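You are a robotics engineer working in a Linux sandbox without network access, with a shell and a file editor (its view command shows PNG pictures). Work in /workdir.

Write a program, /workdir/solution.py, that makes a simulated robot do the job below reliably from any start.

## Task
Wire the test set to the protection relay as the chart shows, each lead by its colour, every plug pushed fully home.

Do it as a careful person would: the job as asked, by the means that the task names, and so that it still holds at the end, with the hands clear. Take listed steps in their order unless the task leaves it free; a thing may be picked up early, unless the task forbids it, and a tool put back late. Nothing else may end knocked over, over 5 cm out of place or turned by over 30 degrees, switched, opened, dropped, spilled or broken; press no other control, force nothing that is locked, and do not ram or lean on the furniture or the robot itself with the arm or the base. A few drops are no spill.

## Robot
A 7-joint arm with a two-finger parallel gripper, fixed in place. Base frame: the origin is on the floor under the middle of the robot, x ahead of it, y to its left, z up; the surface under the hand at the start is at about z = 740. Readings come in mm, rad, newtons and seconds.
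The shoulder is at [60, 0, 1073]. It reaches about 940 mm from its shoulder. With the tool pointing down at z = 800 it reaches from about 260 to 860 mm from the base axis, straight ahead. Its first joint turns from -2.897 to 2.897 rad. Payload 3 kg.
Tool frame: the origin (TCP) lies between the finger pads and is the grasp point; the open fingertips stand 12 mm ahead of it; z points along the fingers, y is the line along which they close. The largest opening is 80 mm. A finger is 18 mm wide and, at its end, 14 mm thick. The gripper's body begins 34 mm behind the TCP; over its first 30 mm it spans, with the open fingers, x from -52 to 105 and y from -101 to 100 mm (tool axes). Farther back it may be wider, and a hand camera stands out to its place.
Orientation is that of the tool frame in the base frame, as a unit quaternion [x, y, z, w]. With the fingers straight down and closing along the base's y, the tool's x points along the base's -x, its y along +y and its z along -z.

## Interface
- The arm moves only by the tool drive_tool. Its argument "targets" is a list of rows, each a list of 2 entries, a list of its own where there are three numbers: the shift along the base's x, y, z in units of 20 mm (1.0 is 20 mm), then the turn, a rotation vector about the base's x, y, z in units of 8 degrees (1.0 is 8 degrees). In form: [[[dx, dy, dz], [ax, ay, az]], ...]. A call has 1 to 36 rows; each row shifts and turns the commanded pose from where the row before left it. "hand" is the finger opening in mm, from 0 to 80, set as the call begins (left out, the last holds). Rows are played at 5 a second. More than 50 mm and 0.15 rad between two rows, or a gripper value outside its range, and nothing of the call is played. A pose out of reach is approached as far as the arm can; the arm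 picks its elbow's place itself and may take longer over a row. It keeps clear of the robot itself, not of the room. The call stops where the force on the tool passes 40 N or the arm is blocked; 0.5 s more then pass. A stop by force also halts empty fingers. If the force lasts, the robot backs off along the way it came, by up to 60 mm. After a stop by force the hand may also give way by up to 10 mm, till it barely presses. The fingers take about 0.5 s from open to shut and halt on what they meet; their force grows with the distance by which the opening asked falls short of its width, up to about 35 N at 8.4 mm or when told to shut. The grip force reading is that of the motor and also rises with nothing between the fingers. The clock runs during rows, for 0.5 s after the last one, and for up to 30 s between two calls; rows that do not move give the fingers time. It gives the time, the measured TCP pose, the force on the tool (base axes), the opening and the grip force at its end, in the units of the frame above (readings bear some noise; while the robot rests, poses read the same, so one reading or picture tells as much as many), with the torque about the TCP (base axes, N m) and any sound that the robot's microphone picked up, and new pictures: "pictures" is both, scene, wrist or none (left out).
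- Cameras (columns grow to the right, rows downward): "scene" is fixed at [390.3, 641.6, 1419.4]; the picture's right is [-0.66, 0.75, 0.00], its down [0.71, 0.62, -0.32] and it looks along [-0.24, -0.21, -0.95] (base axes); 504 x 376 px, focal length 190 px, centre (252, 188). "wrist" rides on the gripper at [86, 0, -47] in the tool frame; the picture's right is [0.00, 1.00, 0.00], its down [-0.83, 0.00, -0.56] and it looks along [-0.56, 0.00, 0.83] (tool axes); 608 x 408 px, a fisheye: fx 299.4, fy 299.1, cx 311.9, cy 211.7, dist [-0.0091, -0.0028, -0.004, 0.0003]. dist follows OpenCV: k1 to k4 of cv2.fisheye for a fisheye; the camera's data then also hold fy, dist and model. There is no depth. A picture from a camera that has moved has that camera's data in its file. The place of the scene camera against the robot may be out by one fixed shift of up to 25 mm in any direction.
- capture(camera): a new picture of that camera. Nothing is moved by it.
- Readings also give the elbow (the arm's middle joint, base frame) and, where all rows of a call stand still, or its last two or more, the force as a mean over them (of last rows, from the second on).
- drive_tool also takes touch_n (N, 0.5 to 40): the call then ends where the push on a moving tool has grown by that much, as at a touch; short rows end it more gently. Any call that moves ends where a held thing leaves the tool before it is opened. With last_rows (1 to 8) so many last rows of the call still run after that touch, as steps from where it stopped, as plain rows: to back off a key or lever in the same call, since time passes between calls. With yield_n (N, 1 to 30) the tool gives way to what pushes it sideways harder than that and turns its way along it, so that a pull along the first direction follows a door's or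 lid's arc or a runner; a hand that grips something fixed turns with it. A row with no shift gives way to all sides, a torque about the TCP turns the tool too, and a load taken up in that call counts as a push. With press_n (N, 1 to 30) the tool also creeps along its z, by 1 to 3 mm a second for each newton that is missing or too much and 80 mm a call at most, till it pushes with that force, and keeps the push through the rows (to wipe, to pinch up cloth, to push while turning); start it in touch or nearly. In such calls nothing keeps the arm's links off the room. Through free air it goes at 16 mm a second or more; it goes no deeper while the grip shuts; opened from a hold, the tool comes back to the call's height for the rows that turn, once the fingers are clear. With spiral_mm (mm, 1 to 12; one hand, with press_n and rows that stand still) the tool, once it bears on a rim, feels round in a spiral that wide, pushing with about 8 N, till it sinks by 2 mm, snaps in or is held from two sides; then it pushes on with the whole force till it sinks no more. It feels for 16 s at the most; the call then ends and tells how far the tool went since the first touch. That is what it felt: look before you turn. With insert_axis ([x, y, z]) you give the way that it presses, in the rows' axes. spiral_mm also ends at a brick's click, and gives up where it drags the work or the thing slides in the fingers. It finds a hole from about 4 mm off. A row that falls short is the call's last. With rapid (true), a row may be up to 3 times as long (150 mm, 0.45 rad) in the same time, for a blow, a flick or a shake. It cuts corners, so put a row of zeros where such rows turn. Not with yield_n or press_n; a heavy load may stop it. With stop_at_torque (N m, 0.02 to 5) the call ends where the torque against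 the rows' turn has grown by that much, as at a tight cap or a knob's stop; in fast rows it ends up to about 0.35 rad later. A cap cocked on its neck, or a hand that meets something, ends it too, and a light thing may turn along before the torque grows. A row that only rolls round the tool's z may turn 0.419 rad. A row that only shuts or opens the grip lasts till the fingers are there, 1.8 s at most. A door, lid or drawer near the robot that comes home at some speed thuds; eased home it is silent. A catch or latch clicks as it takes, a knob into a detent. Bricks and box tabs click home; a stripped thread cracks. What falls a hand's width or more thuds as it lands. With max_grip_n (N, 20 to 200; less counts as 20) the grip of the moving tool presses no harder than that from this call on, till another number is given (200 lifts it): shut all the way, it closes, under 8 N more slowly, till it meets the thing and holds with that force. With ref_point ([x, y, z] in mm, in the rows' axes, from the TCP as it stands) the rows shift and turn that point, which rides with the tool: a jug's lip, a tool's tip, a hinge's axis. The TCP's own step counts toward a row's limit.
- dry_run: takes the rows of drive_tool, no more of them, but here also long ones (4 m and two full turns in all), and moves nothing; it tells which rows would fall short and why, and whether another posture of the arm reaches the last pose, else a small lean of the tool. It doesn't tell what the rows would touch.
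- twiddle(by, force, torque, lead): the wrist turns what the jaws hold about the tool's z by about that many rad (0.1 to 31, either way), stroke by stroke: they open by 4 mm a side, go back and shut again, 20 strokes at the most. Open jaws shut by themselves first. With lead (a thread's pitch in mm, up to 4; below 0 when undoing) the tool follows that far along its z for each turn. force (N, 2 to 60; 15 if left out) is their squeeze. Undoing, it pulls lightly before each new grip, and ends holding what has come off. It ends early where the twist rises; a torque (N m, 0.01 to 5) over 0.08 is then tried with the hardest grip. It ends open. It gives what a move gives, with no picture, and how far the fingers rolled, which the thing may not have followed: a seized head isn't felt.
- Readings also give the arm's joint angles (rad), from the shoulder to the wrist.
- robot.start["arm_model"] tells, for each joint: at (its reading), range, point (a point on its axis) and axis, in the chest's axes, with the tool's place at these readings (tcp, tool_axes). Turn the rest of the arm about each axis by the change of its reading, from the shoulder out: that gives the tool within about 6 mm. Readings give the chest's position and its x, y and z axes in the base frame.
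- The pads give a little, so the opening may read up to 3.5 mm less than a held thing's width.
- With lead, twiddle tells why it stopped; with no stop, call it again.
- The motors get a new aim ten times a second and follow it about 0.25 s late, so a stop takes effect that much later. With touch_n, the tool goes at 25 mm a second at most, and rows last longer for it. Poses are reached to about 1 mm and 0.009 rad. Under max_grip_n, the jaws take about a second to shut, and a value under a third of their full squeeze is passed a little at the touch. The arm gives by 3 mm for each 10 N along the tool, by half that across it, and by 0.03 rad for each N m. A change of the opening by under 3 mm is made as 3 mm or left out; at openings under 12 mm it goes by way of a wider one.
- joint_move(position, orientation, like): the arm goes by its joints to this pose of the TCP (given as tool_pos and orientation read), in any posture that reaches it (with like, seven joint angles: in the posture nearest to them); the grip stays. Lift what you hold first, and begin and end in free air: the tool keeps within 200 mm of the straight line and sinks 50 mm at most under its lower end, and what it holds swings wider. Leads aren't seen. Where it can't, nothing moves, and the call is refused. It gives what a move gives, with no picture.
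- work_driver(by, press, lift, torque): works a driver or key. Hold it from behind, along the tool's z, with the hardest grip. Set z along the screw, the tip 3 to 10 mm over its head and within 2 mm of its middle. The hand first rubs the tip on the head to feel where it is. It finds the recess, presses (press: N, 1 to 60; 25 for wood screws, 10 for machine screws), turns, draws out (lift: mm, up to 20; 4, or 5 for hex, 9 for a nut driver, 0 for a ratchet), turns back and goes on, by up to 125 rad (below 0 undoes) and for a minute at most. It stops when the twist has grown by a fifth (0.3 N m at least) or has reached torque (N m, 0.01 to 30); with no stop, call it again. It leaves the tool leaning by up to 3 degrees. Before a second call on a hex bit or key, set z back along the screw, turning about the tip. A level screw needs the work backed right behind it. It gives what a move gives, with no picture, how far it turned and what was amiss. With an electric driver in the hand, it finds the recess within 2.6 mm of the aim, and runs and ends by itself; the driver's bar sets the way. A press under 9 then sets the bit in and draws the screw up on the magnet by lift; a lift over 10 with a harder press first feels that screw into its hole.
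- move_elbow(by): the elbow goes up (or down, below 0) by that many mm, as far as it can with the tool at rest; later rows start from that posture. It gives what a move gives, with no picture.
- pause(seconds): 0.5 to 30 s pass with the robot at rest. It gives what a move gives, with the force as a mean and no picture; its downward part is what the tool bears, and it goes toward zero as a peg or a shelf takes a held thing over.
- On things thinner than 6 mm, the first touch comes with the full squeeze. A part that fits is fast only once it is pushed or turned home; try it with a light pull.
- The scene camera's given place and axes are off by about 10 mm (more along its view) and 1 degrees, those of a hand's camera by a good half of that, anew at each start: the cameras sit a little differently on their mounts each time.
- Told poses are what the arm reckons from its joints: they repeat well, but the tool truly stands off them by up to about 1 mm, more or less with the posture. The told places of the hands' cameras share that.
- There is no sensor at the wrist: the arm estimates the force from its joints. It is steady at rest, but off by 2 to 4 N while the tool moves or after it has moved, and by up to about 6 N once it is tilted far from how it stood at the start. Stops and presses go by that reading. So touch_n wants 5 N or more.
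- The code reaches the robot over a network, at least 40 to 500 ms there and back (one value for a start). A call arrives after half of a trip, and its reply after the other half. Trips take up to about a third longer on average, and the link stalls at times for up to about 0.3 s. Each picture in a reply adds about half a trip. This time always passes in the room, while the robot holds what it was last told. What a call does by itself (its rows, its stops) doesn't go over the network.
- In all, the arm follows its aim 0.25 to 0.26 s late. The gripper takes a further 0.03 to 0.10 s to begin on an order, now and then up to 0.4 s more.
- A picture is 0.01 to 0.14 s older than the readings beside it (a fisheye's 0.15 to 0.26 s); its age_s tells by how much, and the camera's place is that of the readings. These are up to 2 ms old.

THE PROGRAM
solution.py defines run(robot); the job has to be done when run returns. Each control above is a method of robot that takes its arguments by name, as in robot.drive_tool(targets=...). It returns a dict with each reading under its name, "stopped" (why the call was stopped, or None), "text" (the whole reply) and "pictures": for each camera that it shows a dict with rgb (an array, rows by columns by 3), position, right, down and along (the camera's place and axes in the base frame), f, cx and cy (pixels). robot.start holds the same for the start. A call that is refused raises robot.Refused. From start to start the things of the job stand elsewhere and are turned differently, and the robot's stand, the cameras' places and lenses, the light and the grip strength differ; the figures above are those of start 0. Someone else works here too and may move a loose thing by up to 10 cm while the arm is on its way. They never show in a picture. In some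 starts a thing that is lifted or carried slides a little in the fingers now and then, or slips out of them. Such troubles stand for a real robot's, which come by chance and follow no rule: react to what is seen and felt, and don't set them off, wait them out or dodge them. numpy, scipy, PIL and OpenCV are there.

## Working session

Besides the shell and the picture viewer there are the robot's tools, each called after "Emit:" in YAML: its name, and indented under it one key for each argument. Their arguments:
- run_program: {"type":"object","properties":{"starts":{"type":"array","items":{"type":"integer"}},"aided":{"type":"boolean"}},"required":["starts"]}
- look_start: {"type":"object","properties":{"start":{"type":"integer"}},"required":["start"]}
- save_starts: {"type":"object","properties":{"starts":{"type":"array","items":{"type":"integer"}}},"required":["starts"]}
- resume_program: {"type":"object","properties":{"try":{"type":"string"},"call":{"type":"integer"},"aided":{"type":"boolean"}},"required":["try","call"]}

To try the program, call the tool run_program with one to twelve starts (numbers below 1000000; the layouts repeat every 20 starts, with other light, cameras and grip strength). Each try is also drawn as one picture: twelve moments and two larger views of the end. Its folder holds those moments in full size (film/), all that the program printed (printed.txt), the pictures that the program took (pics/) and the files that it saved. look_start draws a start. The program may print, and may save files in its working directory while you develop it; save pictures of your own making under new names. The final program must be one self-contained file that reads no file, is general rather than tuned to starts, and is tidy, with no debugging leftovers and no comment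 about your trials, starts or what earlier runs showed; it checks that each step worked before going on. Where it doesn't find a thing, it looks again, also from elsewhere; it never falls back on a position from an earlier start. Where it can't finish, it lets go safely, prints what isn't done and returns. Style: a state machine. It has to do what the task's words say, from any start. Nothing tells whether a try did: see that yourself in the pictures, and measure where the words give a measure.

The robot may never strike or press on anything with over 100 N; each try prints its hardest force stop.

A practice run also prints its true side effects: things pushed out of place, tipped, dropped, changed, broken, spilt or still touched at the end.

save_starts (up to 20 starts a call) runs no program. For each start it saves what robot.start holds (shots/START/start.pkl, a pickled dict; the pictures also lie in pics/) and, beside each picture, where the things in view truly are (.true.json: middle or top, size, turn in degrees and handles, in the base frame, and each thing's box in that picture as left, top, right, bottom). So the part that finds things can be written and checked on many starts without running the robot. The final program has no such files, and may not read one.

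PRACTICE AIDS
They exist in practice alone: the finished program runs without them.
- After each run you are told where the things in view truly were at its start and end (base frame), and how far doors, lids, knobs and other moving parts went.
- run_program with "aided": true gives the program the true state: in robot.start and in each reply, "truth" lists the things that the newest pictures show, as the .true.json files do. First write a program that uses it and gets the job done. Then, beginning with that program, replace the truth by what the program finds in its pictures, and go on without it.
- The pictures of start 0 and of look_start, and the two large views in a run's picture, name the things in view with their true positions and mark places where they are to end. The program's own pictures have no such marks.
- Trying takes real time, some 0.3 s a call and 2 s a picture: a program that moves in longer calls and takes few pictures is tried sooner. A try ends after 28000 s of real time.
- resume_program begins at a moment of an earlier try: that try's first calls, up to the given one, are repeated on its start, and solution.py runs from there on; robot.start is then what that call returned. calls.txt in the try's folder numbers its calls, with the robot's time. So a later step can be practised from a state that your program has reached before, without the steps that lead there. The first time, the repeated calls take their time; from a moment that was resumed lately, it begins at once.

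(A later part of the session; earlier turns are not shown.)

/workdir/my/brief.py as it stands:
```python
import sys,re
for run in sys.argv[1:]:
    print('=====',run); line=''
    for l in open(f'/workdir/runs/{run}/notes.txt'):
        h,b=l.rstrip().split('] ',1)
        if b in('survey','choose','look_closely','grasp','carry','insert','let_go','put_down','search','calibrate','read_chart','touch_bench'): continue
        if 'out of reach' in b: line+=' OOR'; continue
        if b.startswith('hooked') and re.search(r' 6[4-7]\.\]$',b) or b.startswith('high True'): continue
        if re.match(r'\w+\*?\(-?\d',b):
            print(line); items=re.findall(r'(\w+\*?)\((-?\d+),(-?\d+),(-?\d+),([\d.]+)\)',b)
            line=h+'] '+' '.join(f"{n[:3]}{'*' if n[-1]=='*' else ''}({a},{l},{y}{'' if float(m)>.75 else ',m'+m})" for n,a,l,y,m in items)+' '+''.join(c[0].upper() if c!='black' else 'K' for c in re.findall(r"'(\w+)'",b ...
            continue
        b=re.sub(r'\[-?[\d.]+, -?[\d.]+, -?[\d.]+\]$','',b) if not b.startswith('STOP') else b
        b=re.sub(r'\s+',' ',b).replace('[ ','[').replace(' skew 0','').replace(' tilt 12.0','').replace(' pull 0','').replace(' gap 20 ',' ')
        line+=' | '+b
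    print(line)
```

```bash
cd /workdir; sed -i "s/    if 'out of reach' in b: line+=' OOR'; continue/    if 'out of reach' in b: line+=' OOR'; continue\n        if b.startswith('hooked') and re.search(r' 6[4-7]\\\\.\\\\]\$',b) or b.startswith('high True'): continue/" my/brief.py; python3 my/brief.py 015_start30 015_start35 | cut -c1-700
```

```text
===== 015_start30
 | [0.4 4.67 8.4 -0.34 0.06 0.1 ] 0.1892596027937629 | !! chart: red to 1, yellow to 3, blue to 5, black to 2, green to 6, white to 4 | bench seen 740.4 felt 740.7 
[20 52s] red(-62,-51,22) red(-101,-7,20) yel(-76,217,4) yel(-79,262,3) blu(-72,-143,-11) blu(-74,-166,-7) bla(-52,135,-2) bla(-51,180,-2) gre(-137,-260,24) gre(-156,-219,25) whi(-114,57,-10) whi(-106,101,-10) 
     | ['red', 'white', 'black', 'blue', 'yellow', 'green'] [0. 1.2 3.8 2.9 0. 2.1] [[0, 2]] | red (0, 1) [-61.9 -51.1 -39.8] yaw 22 pitch 0 match 0.91 along -10.0 cost 0.3 | short 0.7 gap 20.0  | shut 11.4 | gap 11.4  | touch [-16.6 -0.2 -0.3] end [1. 0.7 -0.2] snap True gap 11.4 
[34 98s] red(-68,14,7) yel(-79,262,3) yel(-76,217,4) blu(-65,-141,-28) blu(-70,-165,-23) bla(-50,180,-2) bla(-52,135,-2) gre(-138,-258,25) gre(-156,-217,25) whi(-113,57,-10) whi(-106,101,-10) 
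     | red (0, 0) [-68.5 14.4 -38.4] yaw 7 pitch -0 match 0.90 along -10.0 cost 0.2 | short 0.7 gap 20.2  | shut 11.6 | gap 11.6  | touch [-15.9 0.3 -0.3] end [0.2 1.4 -0.1] snap True gap 11.6 
[49 165s] yel(-76,217,4) yel(-79,262,3) blu(-63,-139,-53) blu(-87,-155,-45) bla(-51,180,-2) bla(-53,135,-2) gre(-156,-219,25) gre(-137,-260,25) whi(-114,57,-9) whi(-106,101,-10) 
     | ['white', 'black', 'blue', 'yellow', 'green'] [1.1 4.9 2.8 0. 2.1] [[3, 0], [5, 0]] | white (5, 0) [-114. 56.5 -37.9] yaw -9 pitch 0 match 0.88 along -10.0 cost 0.2 | short 0.3 gap 20.0  | shut 11.6 | gap 11.6  | touch [-9.5 0.1 -0.6] end [1.1 0.3 -0.5] snap True gap 11.6 
[65 213s] yel(-76,218,3) yel(-79,263,3) blu(-87,-156,-45) blu(-63,-139,-53) bla(-52,135,-2) bla(-50,180,-2) gre(-137,-260,25) gre(-156,-219,25) whi(-102,103,-19) 
     | white (5, 1) [-101.9 102.8 -38.7] yaw -19 pitch 0 match 0.86 along -10.0 cost 0.3 | short 0.8 gap 19.6  | shut 11.6 | gap 11.6  | touch [-9.4 0.2 0.1] end [1.5 0.2 0. ] snap True gap 11.6 
[82 286s] yel(-76,217,3) yel(-79,262,4) blu(-87,-155,-45) blu(-63,-139,-53) bla(-52,135,-2) bla(-50,180,-2) gre(-137,-260,25) gre(-156,-218,25) 
     | ['black', 'blue', 'yellow', 'green'] [1.1 4.8 2.9 0. ] [[2, 5], [3, 0]] | black (3, 0) [-51.4 135.1 -39.3] yaw -2 pitch 0 match 0.85 along -10.0 cost 0.1 | short 0.3 gap 20.2  | shut 11.4 | gap 11.4  | touch [-4. 0.8 -0.5] end [1.2 0.7 -0.4] snap True gap 11.4 
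[98 333s] yel(-76,217,4) yel(-79,262,4) blu(-63,-139,-53) blu(-87,-156,-45) bla(-48,181,-6) gre(-137,-259,25) gre(-156,-219,25) 
     | black (3, 1) [-47.7 181.3 -39.6] yaw -6 pitch 0 match 0.85 along -10.0 cost 0.2 | short 1.2 gap 20.0  | shut 11.7 | gap 11.7  | touch [-10.5 0.5 0. ] end [1.1 0.3 -0.2] snap True gap 11.7 
[115 407s] yel(-76,218,4) yel(-79,263,3) blu(-63,-139,-53) blu(-87,-155,-45) gre(-155,-219,25) gre(-136,-260,25) 
     | ['blue', 'yellow', 'green'] [1.1 4.8 0. ] [[2, 3], [2, 5]] | blue (2, 1) [-62.9 -138.7 -39. ] yaw -53 pitch 1 match 0.93 along -96.5 skew -4 tilt 16.0 gap 13 cost 11.1 | short 4.8 gap 13.1  | shut 0.0 | !! blue lead: the fingers shut to 0 mm, not on the lead alone
[126 444s] yel(-76,217,4) yel(-79,262,4) blu(-87,-155,-45) blu(-64,-139,-52) gre(-137,-260,25) gre(-156,-219,25) 
     | ['blue', 'yellow', 'green'] [1.2 4.8 0. ] [[2, 3], [2, 5]] | blue (2, 1) [-63.7 -138.6 -39.1] yaw -52 pitch 1 match 0.92 along -86.5 skew -4 tilt 16.0 gap 13 cost 11.4 | short 3.9 gap 12.5  | shut 0.0 | !! blue lead: the fingers shut to 0 mm, not on the lead alone
[137 478s] yel(-76,218,4) yel(-79,262,3) blu(-87,-155,-45) blu(-64,-138,-46) gre(-156,-219,25) gre(-137,-260,25) 
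     | ['blue', 'yellow', 'green'] [1.1 4.7 0. ] [[2, 3], [2, 5]] | blue (2, 1) [-64.3 -138.3 -39.5] yaw -46 pitch 1 match 0.93 along -236.5 skew 33 tilt 16.0 gap 13 cost 13.0 | short 1.5 gap 13.1  | shut 2.6 | to [-230. 130. -43.] -21 | left [0. -1. 15.] 2.6  OOR | hooked [-0.4 -0.2 0.7] [-233. 131. 105.]
[153 531s] yel(-76,218,4) yel(-78,263,4) blu(-143,-86,-59) blu(-107,-70,-62) gre(-137,-259,24) gre(-156,-218,25) 
     | ['blue', 'yellow', 'green'] [1.1 4.5 0. ] [[2, 0], [2, 3], [2, 5]] | blue (2, 0) [-107.3 -70.3 -39.2] yaw -61 pitch 0 match 0.92 along -10.0 skew 8 gap 23 cost 5.7 | short 1.2 gap 22.6  | shut 11.6 | gap 11.6  | touch [-16.5 -0.3 0.4] end [-0.5 0.4 0.4] snap False gap 11.6  | !! blue lead: the plug did not go home | to [-100. -70. -39.] 0 | left [0. -0. 27.] 11.6 
[172 611s] yel(-76,217,4) yel(-79,262,4) blu(-138,-103,-41) blu(-91,-61,-15) gre(-137,-260,25) gre(-156,-219,25) 
     | ['blue', 'yellow', 'green'] [1.2 5.7 0. ] [[2, 5]] | blue (2, 1) [-137.7 -102.7 -39. ] yaw -41 pitch -0 match 0.92 along -7.0 cost 6.1 | short 2.4 gap 20.0  | shut 11.4 | gap 11.4  | touch [-8.9 0.5 -0.1] end [1.9 0.4 -0.4] snap True gap 11.4 
[189 663s] yel(-76,217,4) yel(-79,262,3) blu(-90,-65,8) gre(-137,-260,25) gre(-156,-219,24) 
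     | blue (2, 0) [-89.6 -65.1 -14.6] yaw 9 pitch 11 match 0.88 along -4.0 cost 7.8 pull 24 | short 1.8 gap 19.8  | shut 15.7 | !! blue lead: the fingers shut to 16 mm, not on the lead alone
[199 691s] yel(-76,217,3) yel(-79,262,3) blu(-90,-66,11) gre(-137,-260,25) gre(-156,-219,24) 
     | blue (2, 0) [-89.6 -65.8 -14.3] yaw 11 pitch 11 match 0.87 along -13.0 cost 8.2 pull 22 | short 0.7 gap 20.2  | shut 15.6 | !! blue lead: the fingers shut to 16 mm, not on the lead alone
[209 719s] yel(-76,217,3) yel(-78,262,3) blu(-89,-66,13) gre(-137,-260,25) gre(-156,-219,25) 
     | blue (2, 0) [-88.4 -65.8 -14.3] yaw 13 pitch 10 match 0.86 along -26.0 cost 9.0 pull 25 | short 1.1 gap 20.0  | shut 15.3 | !! blue lead: the fingers shut to 15 mm, not on the lead alone
[220 751s] yel(-76,217,3) yel(-79,262,3) blu(-88,-66,15) gre(-137,-260,25) gre(-156,-219,25) 
     | blue (2, 0) [-87.9 -66. -15. ] yaw 15 pitch 9 match 0.88 along -76.5 skew 23 tilt 16.0 gap 13 cost 10.0 | short 0.8 gap 12.6  | shut 2.6 | to [-230. -140. -43.] 39 | left [-0. 0. 14.] 2.6 
[232 789s] yel(-76,217,3) yel(-79,262,3) blu(-179,-72,59) gre(-156,-219,25) gre(-137,-260,25) 
     | blue (2, 0) [-178.5 -72. -36.4] yaw 59 pitch -11 match 0.89 along -10.0 cost 6.5 pull 9 | short 1.6 gap 20.2  | shut 12.0 | gap 12.0  | touch [-11.3 0.7 0.1] end [0.5 0.6 -1.2] snap True gap 12.0 
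[250 848s] yel(-76,217,3) yel(-79,262,4) gre(-137,-260,25) gre(-156,-219,25) 
     | ['yellow', 'green'] [1.2 0. ] [] | yellow (1, 0) [-78.2 262.8 -40.5] yaw 4 pitch -1 match 0.86 along -10.0 cost 1.2 | short 0.7 gap 19.6  | shut 11.6 | gap 11.6  | touch [-3.2 0.8 -0.3] end [1.5 0.8 -0.2] snap True gap 11.6 
[267 897s] yel(-45,216,34) gre(-156,-219,25) gre(-137,-260,25) 
     | yellow (1, 1) [-44.9 216. -39.2] yaw 34 pitch 1 match 0.80 along -166.5 skew -47 tilt 16.0 gap 13 cost 11.6 | short 0.3 gap 13.3  | shut 2.3 | to [-220. 70. -43.] 7 | left [-0. -1. 15.] 2.3  OOR | hooked [-0.9 -0.7 1. ] [-224. 69. 79.] OOR OOR | hooked [0.6 -0.3 0.2] [-225. 70. 82.] OOR OOR | hooked [-1. -0.4 0.3] [-225. 67. 85.] OOR OOR | hooked [-0.7 -0.9 0.3] [-225. 69. 88.] OOR OOR | hooked [0.8 -1.4 0.5] [-225. 67. 90.] OOR OOR OOR OOR OOR OOR
[299 956s] yel(-135,185,70) gre(-137,-259,25) gre(-155,-219,25) 
     | yellow (1, 1) [-132.3 186.3 -40.1] yaw 68 pitch -1 match 0.79 along -66.5 skew -7 tilt 16.0 gap 13 cost 14.6 | short 3.9 gap 13.0  | shut 2.6 | to [-180. 50. -43.] 66 | left [1. -0. 15.] 2.5 
[311 998s] yel(-145,160,66) gre(-155,-220,25) gre(-136,-261,25) 
     | !! yellow lead: there is no room for the hand at its plug
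[316 1011s] yel(-145,160,66) gre(-137,-260,24) gre(-156,-219,25) 
     | !! yellow lead: there is no room for the hand at its plug
[320 1022s] yel(-145,160,66) gre(-156,-219,25) gre(-137,-260,25) 
     | !! yellow lead: there is no room for the hand at its plug
[324 1034s] yel(-145,160,66) gre(-156,-219,25) gre(-138,-259,25) 
     | !! yellow lead: there is no room for the hand at its plug
[328 1046s] yel(-145,160,65) gre(-137,-259,25) gre(-156,-219,25) 
     | yellow (1, 1) [-144.9 159.6 -38.6] yaw 65 pitch -3 match 0.80 along -146.5 skew -105 tilt 16.0 gap 13 cost 15.4 OOR | short 75.9 gap 13.0  | !! yellow lead: the hand met something on its way down OOR | hooked [-0.3 -0.7 0.5] [-246. 107. 76.] OOR OOR | hooked [0.2 -0.6 -0.6] [-241. 112. 90.] OOR OOR | hooked [0.3 -0.8 -0.5] [-241. 112. 90.] OOR
[346 1079s] yel(-145,159,66) gre(-156,-219,25) gre(-137,-259,24) 
     | yellow (1, 1) [-145. 159.5 -40.4] yaw 66 pitch -2 match 0.79 along -156.5 skew -107 tilt 16.0 gap 13 cost 15.7 OOR | short 79.9 gap 13.0  | !! yellow lead: the hand met something on its way down OOR OOR OOR | hooked [-0.4 -1. -0.1] [-250. 117. 74.] OOR OOR | hooked [-0.4 -0.8 -0.1] [-250. 117. 74.] OOR OOR | hooked [-0.6 -0.9 -0.3] [-248. 119. 80.] OOR OOR | hooked [-0.5 -0.9 -0.2] [-248. 119. 80.] OOR
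[368 1110s] yel(-145,159,66) gre(-137,-260,25) gre(-156,-219,25) 
     | yellow (1, 1) [-145.2 159.4 -39.9] yaw 66 pitch -2 match 0.79 along -166.5 skew -116 tilt 16.0 gap 13 cost 15.9 | short 1.0 gap 13.0  | shut 2.9 | to [-240. 290. -43.] -80 | left [-0. 0. 15.] 2.9 
[381 1155s] yel(-131,181,-17) gre(-156,-219,25) gre(-137,-260,25) 
     | yellow (1, 1) [-130.5 181.3 -39.8] yaw -17 pitch -0 match 0.86 along -13.0 skew -8 gap 23 cost 2.1 pull 34 | short 1.0 gap 23.1  | shut 11.6 | gap 11.4  | touch [-2.9 0.5 -0.3] end [2.1 0.4 -0.1] snap True gap 11.4 
[399 1216s] gre(-156,-218,25) gre(-137,-259,25) 
     | ['green'] [0.] [] | green (4, 1) [-155.5 -218.4 -39.3] yaw 25 pitch -0 match 0.92 along -10.0 cost 0.4 | short 0.7 gap 19.5  | shut 11.4 | gap 11.4  | touch [-4.2 0.3 0. ] end [5.7 -1.8 -0.7] snap True gap 11.6 
[414 1261s] gre(-76,-302,-6) 
     | green (4, 0) [-75.7 -301.3 -39.5] yaw -6 pitch -1 match 0.90 along -10.0 cost 0.2 | short 1.0 gap 20.2  | shut 11.7 | gap 11.7  | touch [-10. 0.7 -0.1] end [2. 0.5 -0.5] snap True gap 11.7  | hooked [-3.3 1. -4.6] [-14. 88. 10.] | hooked [-1.9 -3. -3.1] [-17. 87. 48.] | hooked [-0.1 -1.3 1.1] [-21. 83. 57.] | relocate | top 0.99 | 0 [0. 0. 0.] 0.1 | top 0.99 | 1 [2.6 -2. 0. ] 1.3 | inspect | (0, 0) -0.1 0.89 | (1, 0) -0.6 0.9 | (2, 0) -0.6 0.91 | (3, 0) -0.9 0.81 | (4, 0) -0.9 0.86 | (5, 0) -0.4 0.86 | (0, 1) -1.3 0.94 | (1, 1) -1.2 0.86 | (2, 1) -1.2 0.89 | (3, 1) -3.3 0.79 | (4, 1) -0.7 0.91 | (5, 1) -0.6 0.87 | press | review | finish | !! All six leads are wired as the chart shows
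===== 015_start35
 | [2.81 -1.53 17.6 -0.36 0.43 0.45] 0.2745694138133156 | !! chart: red to 1, yellow to 3, blue to 5, black to 2, green to 6, white to 4 | bench seen 738.9 felt 739.3 
[20 54s] red(-98,-45,12) red(-98,-90,5) yel(-57,222,4) yel(-66,266,8) blu(-52,-139,-3) blu(-52,-184,-4) bla(-83,132,-9) bla(-76,171,-5) gre(-64,-265,-21) gre(-81,-307,-21) whi(-122,43,1) whi(-123,87,1) 
     | ['white', 'red', 'black', 'blue', 'yellow', 'green'] [2. 3.6 4.6 2.1 0.3 0. ] [[2, 0], [3, 1]] | white (5, 0) [-121.7 42.6 -39.1] yaw 1 pitch 0 match 0.89 along -10.0 cost 0.1 | short 1.2 gap 20.1  | shut 11.8 | gap 11.8  | touch [-10.1 1. -0.2] end [0.9 1.1 -0.6] snap True gap 11.8 
[36 102s] red(-98,-45,12) red(-99,-90,5) yel(-57,222,5) yel(-66,266,8) blu(-52,-139,-3) blu(-53,-184,-4) bla(-83,132,-10) bla(-76,171,-6) gre(-65,-264,-21) gre(-81,-306,-21) whi(-97,113,15) 
     | white (5, 1) [-96.9 113.6 -38.9] yaw 15 pitch 1 match 0.89 along -13.0 skew 25 gap 31 cost 4.2 pull 28 | short 0.4 gap 30.0  | shut 11.8 | gap 11.8  | touch [-20.5 -0.3 -1.1] end [-1.2 1.4 -0.6] snap True gap 11.8 
[52 177s] red(-98,-45,13) red(-99,-90,5) yel(-66,266,8) yel(-58,223,5) blu(-52,-139,-3) blu(-53,-184,-4) bla(-97,174,9) bla(-77,188,2) gre(-64,-264,-21) gre(-81,-306,-21) 
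     | ['red', 'blue', 'black', 'yellow', 'green'] [2. 3.5 3.7 3.8 0.3] [[0, 5], [2, 0], [2, 5], [3, 1]] | red (0, 1) [-98.8 -44.3 -39.6] yaw 13 pitch 0 match 0.88 along -10.0 cost 0.2 | short 0.5 gap 19.8  | shut 11.8 | gap 11.8  | touch [-18.6 -1. -0.4] end [1.2 1.7 -0.2] snap True gap 11.8 
[66 224s] red(-86,-94,23) yel(-58,223,5) yel(-66,266,8) blu(-52,-139,-3) blu(-52,-184,-4) bla(-96,174,9) bla(-77,188,2) gre(-64,-264,-21) gre(-81,-306,-21) 
     | red (0, 0) [-86. -93. -39.] yaw 23 pitch -1 match 0.88 along -10.0 cost 0.3 | short 1.1 gap 20.1  | shut 11.8 | gap 11.8  | touch [-18.3 -0.1 -0.7] end [0.9 2.4 2.8] snap True gap 11.8 
[82 302s] yel(-66,266,8) yel(-58,222,5) blu(-53,-180,-49) blu(-35,-126,-65) bla(-82,187,2) bla(-87,177,-161) gre(-65,-264,-21) gre(-81,-306,-21) 
     | ['blue', 'black', 'yellow', 'green'] [3.5 4.4 3.9 0.3] [[2, 0], [2, 5], [3, 1]] | blue (2, 1) [-53.5 -179.7 -37.7] yaw -49 pitch 0 match 0.91 along -216.5 skew -1 tilt 16.0 gap 13 cost 12.9 | short 1.1 gap 12.9  | shut 2.7 | to [-310. -140. -43.] -10 | left [1. 0. 15.] 2.7 
[95 354s] yel(-67,265,8) yel(-58,222,5) blu(-119,-159,-29) blu(-69,-61,-23) bla(-80,187,1) bla(-90,178,-163) gre(-65,-264,-21) gre(-81,-306,-21) 
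     | ['blue', 'black', 'yellow', 'green'] [3.5 2.6 3.9 0.3] [[2, 0], [2, 5], [3, 1]] | blue (2, 1) [-118.1 -158.4 -39.1] yaw -29 pitch -0 match 0.91 along -10.0 cost 0.8 | short 1.0 gap 20.1  | shut 11.8 | gap 11.8  | touch [-9.8 1.4 -0.5] end [1.3 1.3 -0.5] snap True gap 11.8 
[111 403s] yel(-58,223,5) yel(-66,266,8) blu(-70,-59,-23) bla(-80,188,2) bla(-89,178,-163) gre(-65,-263,-21) gre(-82,-305,-21) 
     | blue (2, 0) [-69.7 -59.3 -19.6] yaw -23 pitch -1 match 0.91 along -176.5 skew 88 tilt 16.0 gap 13 cost 12.3 | short 1.2 gap 12.5  | shut 2.7 | to [-240. -140. -43.] 85 | left [0. -1. 14.] 2.7 
[123 443s] yel(-66,266,8) yel(-58,223,5) blu(-110,-20,50) bla(-80,188,2) bla(-79,180,22) gre(-64,-263,-21) gre(-81,-305,-21) 
     | blue (2, 0) [-109.6 -19.7 -39.8] yaw 50 pitch 2 match 0.89 along -96.5 skew -0 tilt 16.0 gap 13 cost 12.5 | short 1.0 gap 12.9  | shut 2.7 | to [-230. -180. -43.] 53 | left [1. -0. 14.] 2.7 
[136 485s] yel(-66,265,8) yel(-58,222,5) blu(-167,-87,61) bla(-80,187,2) bla(-79,179,21) gre(-65,-264,-13) gre(-76,-308,-2) 
     | blue (2, 0) [-167.6 -86.9 -40.2] yaw 60 pitch 0 match 0.91 along -10.0 cost 1.6 pull 25 | short 0.7 gap 20.1  | shut 11.8 | gap 11.8  | touch [-11.4 1.1 -0.4] end [-0.3 1.3 -0.8] snap True gap 11.8 
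[154 557s] yel(-58,222,5) yel(-66,265,8) bla(-80,188,2) bla(-81,179,20) gre(-66,-264,-13) gre(-76,-308,-1) 
     | ['black', 'yellow', 'green'] [3.6 3.9 0.2] [[3, 0], [3, 1]] | black (3, 0) [-91.8 176.9 -39.8] yaw -163 pitch 1 match 0.81 along -13.0 skew 155 gap 31 cost 15.4 pull 27 | short 2.7 gap 30.8  | shut 23.9 | !! black lead: the fingers shut to 24 mm, not on the lead alone
[164 595s] yel(-66,265,8) yel(-58,222,5) bla(-79,187,-6) bla(-86,179,-171) gre(-65,-264,-13) gre(-76,-308,-1) 
     | ['black', 'yellow', 'green'] [3.6 3.8 0.2] [[3, 1]] | black (3, 0) [-78.5 187.5 -39.1] yaw -6 pitch -0 match 0.91 along -46.5 skew -2 tilt 16.0 gap 13 cost 22.4 | short 3.9 gap 12.9  | shut 2.7 | to [-220. 160. -43.] 9 | left [1. -0. 15.] 2.7  OOR | hooked [1. -0.2 1.3] [-224. 159. 144.]
[180 650s] yel(-67,265,9) yel(-71,220,8) bla(-143,173,-11) bla(-166,145,-13) gre(-66,-264,-13) gre(-77,-308,-1) 
     | ['black', 'yellow', 'green'] [2.5 1.9 0.2] [[1, 3]] | black (3, 0) [-165.5 145. -39.9] yaw -14 pitch 0 match 0.89 along -10.0 gap 17 cost 1.6 pull 14 | short 0.6 gap 16.7  | shut 11.8 | gap 11.8  | touch [-4.2 0.9 -0.1] end [1.1 1.3 -0.6] snap True gap 11.8 
[197 702s] yel(-67,269,25) yel(-30,238,30) bla(-77,187,61) gre(-65,-263,-13) gre(-76,-307,-1) 
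     | black (3, 1) [-76.5 187.1 -40.8] yaw 61 pitch 1 match 0.89 along -176.5 skew -38 tilt 16.0 gap 13 cost 11.9 | short 1.1 gap 12.9  | shut 2.7 | to [-210. 20. -43.] 27 | left [0. 0. 15.] 2.7 
[210 742s] yel(-68,268,38) yel(-34,233,40) bla(-93,149,58) gre(-65,-264,-13) gre(-76,-308,-1) 
     | black (3, 1) [-93. 149. -41.5] yaw 58 pitch 2 match 0.89 along -146.5 skew -30 tilt 16.0 gap 13 cost 13.3 | short 0.6 gap 12.9  | shut 2.7 | to [-210. -50. -43.] 39 | left [-0. 0. 15.] 2.7 
[222 781s] yel(-79,258,49) yel(-43,224,42) bla(-68,32,7) gre(-65,-264,-13) gre(-76,-308,-1) 
     | black (3, 1) [-67.9 32.4 -39.8] yaw 7 pitch 1 match 0.86 along -116.5 skew 7 tilt 16.0 gap 13 cost 14.6 | short 0.7 gap 12.9  | shut 2.7 | to [-210. 90. -43.] -18 | left [-0. -1. 14.] 2.7 
[235 823s] yel(-47,225,31) yel(-78,259,47) bla(-112,29,-32) gre(-65,-264,-13) gre(-76,-308,-1) 
     | black (3, 1) [-111.8 28.6 -38.9] yaw -32 pitch -1 match 0.88 along -4.0 cost 3.1 pull 29 | short 2.9 gap 19.8  | shut 11.4 | high False [-138. 48. 75.]  | gap 11.4  | touch [-18.6 -0.6 -1.3] end [1. 1.7 -0.8] snap True gap 11.4 
[252 878s] yel(-85,265,47) yel(-55,236,35) gre(-65,-264,-13) gre(-76,-308,-1) 
     | ['yellow', 'green'] [3.4 0.2] [[1, 3]] | yellow (1, 0) [-85.6 265.8 -40.4] yaw 47 pitch 1 match 0.85 along -10.0 skew -16 gap 26 cost 2.6 | short 1.4 gap 26.6  | shut 11.8 | gap 11.8  | touch [-4.7 1. -0.5] end [-0. 1.1 -0.7] snap True gap 11.8 
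[269 928s] yel(-48,242,49) gre(-65,-264,-13) gre(-76,-308,-1) 
     | yellow (1, 1) [-48.3 242.2 -41.4] yaw 49 pitch 5 match 0.79 along -116.5 skew -4 tilt 16.0 gap 13 cost 13.5 | short 2.0 gap 12.9  | shut 3.4 | to [-210. 140. -43.] 29 | left [79. 17. 28.] 3.4 
[281 967s] yel(-49,244,49) gre(-66,-262,-12) gre(-77,-306,-0) 
     | yellow (1, 1) [-49.3 244. -41.7] yaw 49 pitch 4 match 0.81 along -116.5 skew -9 tilt 16.0 gap 13 cost 16.9 | short 0.8 gap 12.9  | shut 3.4 | to [-220. 170. -43.] 15 | left [90. -10. 30.] 3.4  | hooked [1.3 -0.5 0.3] [-136. 159. 62.]
[296 1010s] yel(-47,242,46) gre(-65,-264,-13) gre(-76,-308,-1) 
     | yellow (1, 1) [-47. 242.3 -40.7] yaw 46 pitch 2 match 0.82 along -126.5 skew -13 tilt 16.0 gap 13 cost 20.0 | short 1.7 gap 12.5  | shut 6.1 | !! yellow lead: the fingers shut to 6 mm, not on the lead alone
[306 1045s] yel(-43,246,49) gre(-65,-264,-12) gre(-76,-308,-1) 
     | yellow (1, 1) [-43.4 245.9 -41.3] yaw 49 pitch 2 match 0.83 along -146.5 skew -7 tilt 16.0 gap 13 cost 21.5 | short 0.6 gap 12.9  | shut 2.7 | to [-250. 200. -43.] 10 | left [90. -44. 34.] 2.7  | hooked [0.4 0.2 0.2] [-165. 155. 61.]
[321 1090s] yel(-50,251,45) gre(-65,-264,-13) gre(-76,-308,-1) 
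     | yellow (1, 1) [-50.3 250.5 -40.7] yaw 45 pitch 0 match 0.87 along -136.5 skew -3 tilt 16.0 gap 13 cost 18.3 | short 1.3 gap 13.3  | shut 3.8 | to [-230. 160. -43.] 22 | left [80. -3. 31.] 4.2  | hooked [-0.1 -0.4 -0.1] [-156. 154. 62.]
[336 1131s] yel(-45,251,39) gre(-65,-264,-13) gre(-76,-308,-1) 
     | yellow (1, 1) [-45.1 251. -40.7] yaw 39 pitch -0 match 0.86 along -126.5 skew -2 tilt 16.0 gap 13 cost 19.0 | short 0.4 gap 12.9  | shut 3.4 | to [-230. 180. -43.] 16 | TXT heard: pop | left [0. 0. 14.] 3.4 
[349 1174s] yel(-96,265,109) gre(-65,-264,-13) gre(-76,-308,-1) 
     | yellow (1, 1) [-99.7 256.8 -30.9] yaw 103 pitch -11 match 0.71 along -4.0 skew -172 gap 23 cost 18.0 | short 0.5 gap 23.2  | shut 11.8 | to [-140. 260. -39.] 125 OOR | left [22. -2. 40.] 11.8 
[362 1222s] yel(-48,4,-10) gre(-65,-264,-13) gre(-76,-308,-1) 
     | yellow (1, 1) [-47. 4.5 -33.8] yaw -10 pitch -13 match 0.84 along -13.0 skew 25 tilt 20.0 gap 30 cost 17.5 | short 0.1 gap 29.3  | shut 11.8 | gap 11.4  | touch [-19.7 -0. -0.9] end [-0.4 1.6 -0. ] snap True gap 11.4 
[376 1268s] gre(-65,-264,-13) gre(-76,-308,-1) 
     | ['green'] [0.2] [] | green (4, 1) [-64.5 -262.9 -38.9] yaw -13 pitch -0 match 0.89 along -10.0 cost 0.2 | short 0.9 gap 20.1  | shut 11.8 | gap 11.8  | touch [-16.7 0.8 -0.2] end [1.4 1.5 0.2] snap True gap 11.8 
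[390 1311s] gre(-68,-313,-7) 
     | green (4, 0) [-68.6 -311.1 -38.4] yaw -6 pitch 0 match 0.88 along -10.0 cost 0.2 | short 0.7 gap 20.1  | shut 11.8 | gap 11.8  | touch [-15.8 0.7 0.1] end [0.6 1.8 0.6] snap True gap 11.8  | relocate | top 0.98 | 0 [-1. 0.5 0. ] -0.2 | top 0.99 | 1 [-0.5 0.5 0. ] -0.1 | inspect | (0, 0) 0.6 0.89 | (1, 0) -20.6 0.0 | (2, 0) -0.5 0.9 | (3, 0) -0.2 0.87 | (4, 0) -0.5 0.9 | (5, 0) -0.5 0.9 | (0, 1) -0.1 0.87 | (1, 1) -0.5 0.85 | (2, 1) -1.2 0.83 | (3, 1) -0.1 0.82 | (4, 1) -0.4 0.91 | (5, 1) -0.2 0.88 | press | !! yellow lead: its plug has come out again | press | review
[418 1418s] yel(-121,236,68) 
     | yellow (1, 0) [-121.8 236.6 -38.3] yaw 68 pitch -7 match 0.86 along -10.0 skew 8 gap 23 cost 1.3 | short 0.4 gap 22.4  | shut 11.8 | gap 11.8  | touch [-17.2 -0.2 -0.9] end [0.5 0.6 -1.5] snap True gap 11.8  | relocate | top 0.97 | 0 [-1.5 -0. 0. ] 0.0 | top 0.99 | 1 [0. 0.5 0. ] -0.1 | inspect | (0, 0) -0.2 0.88 | (1, 0) -0.5 0.9 | (2, 0) -1.0 0.9 | (3, 0) -0.5 0.87 | (4, 0) -0.7 0.9 | (5, 0) -0.5 0.9 | (0, 1) 0.3 0.87 | (1, 1) -0.2 0.84 | (2, 1) -0.7 0.86 | (3, 1) 0.2 0.83 | (4, 1) -0.2 0.9 | (5, 1) 0.3 0.87 | press | review | finish | !! All six leads are wired as the chart shows, every plug home.
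```

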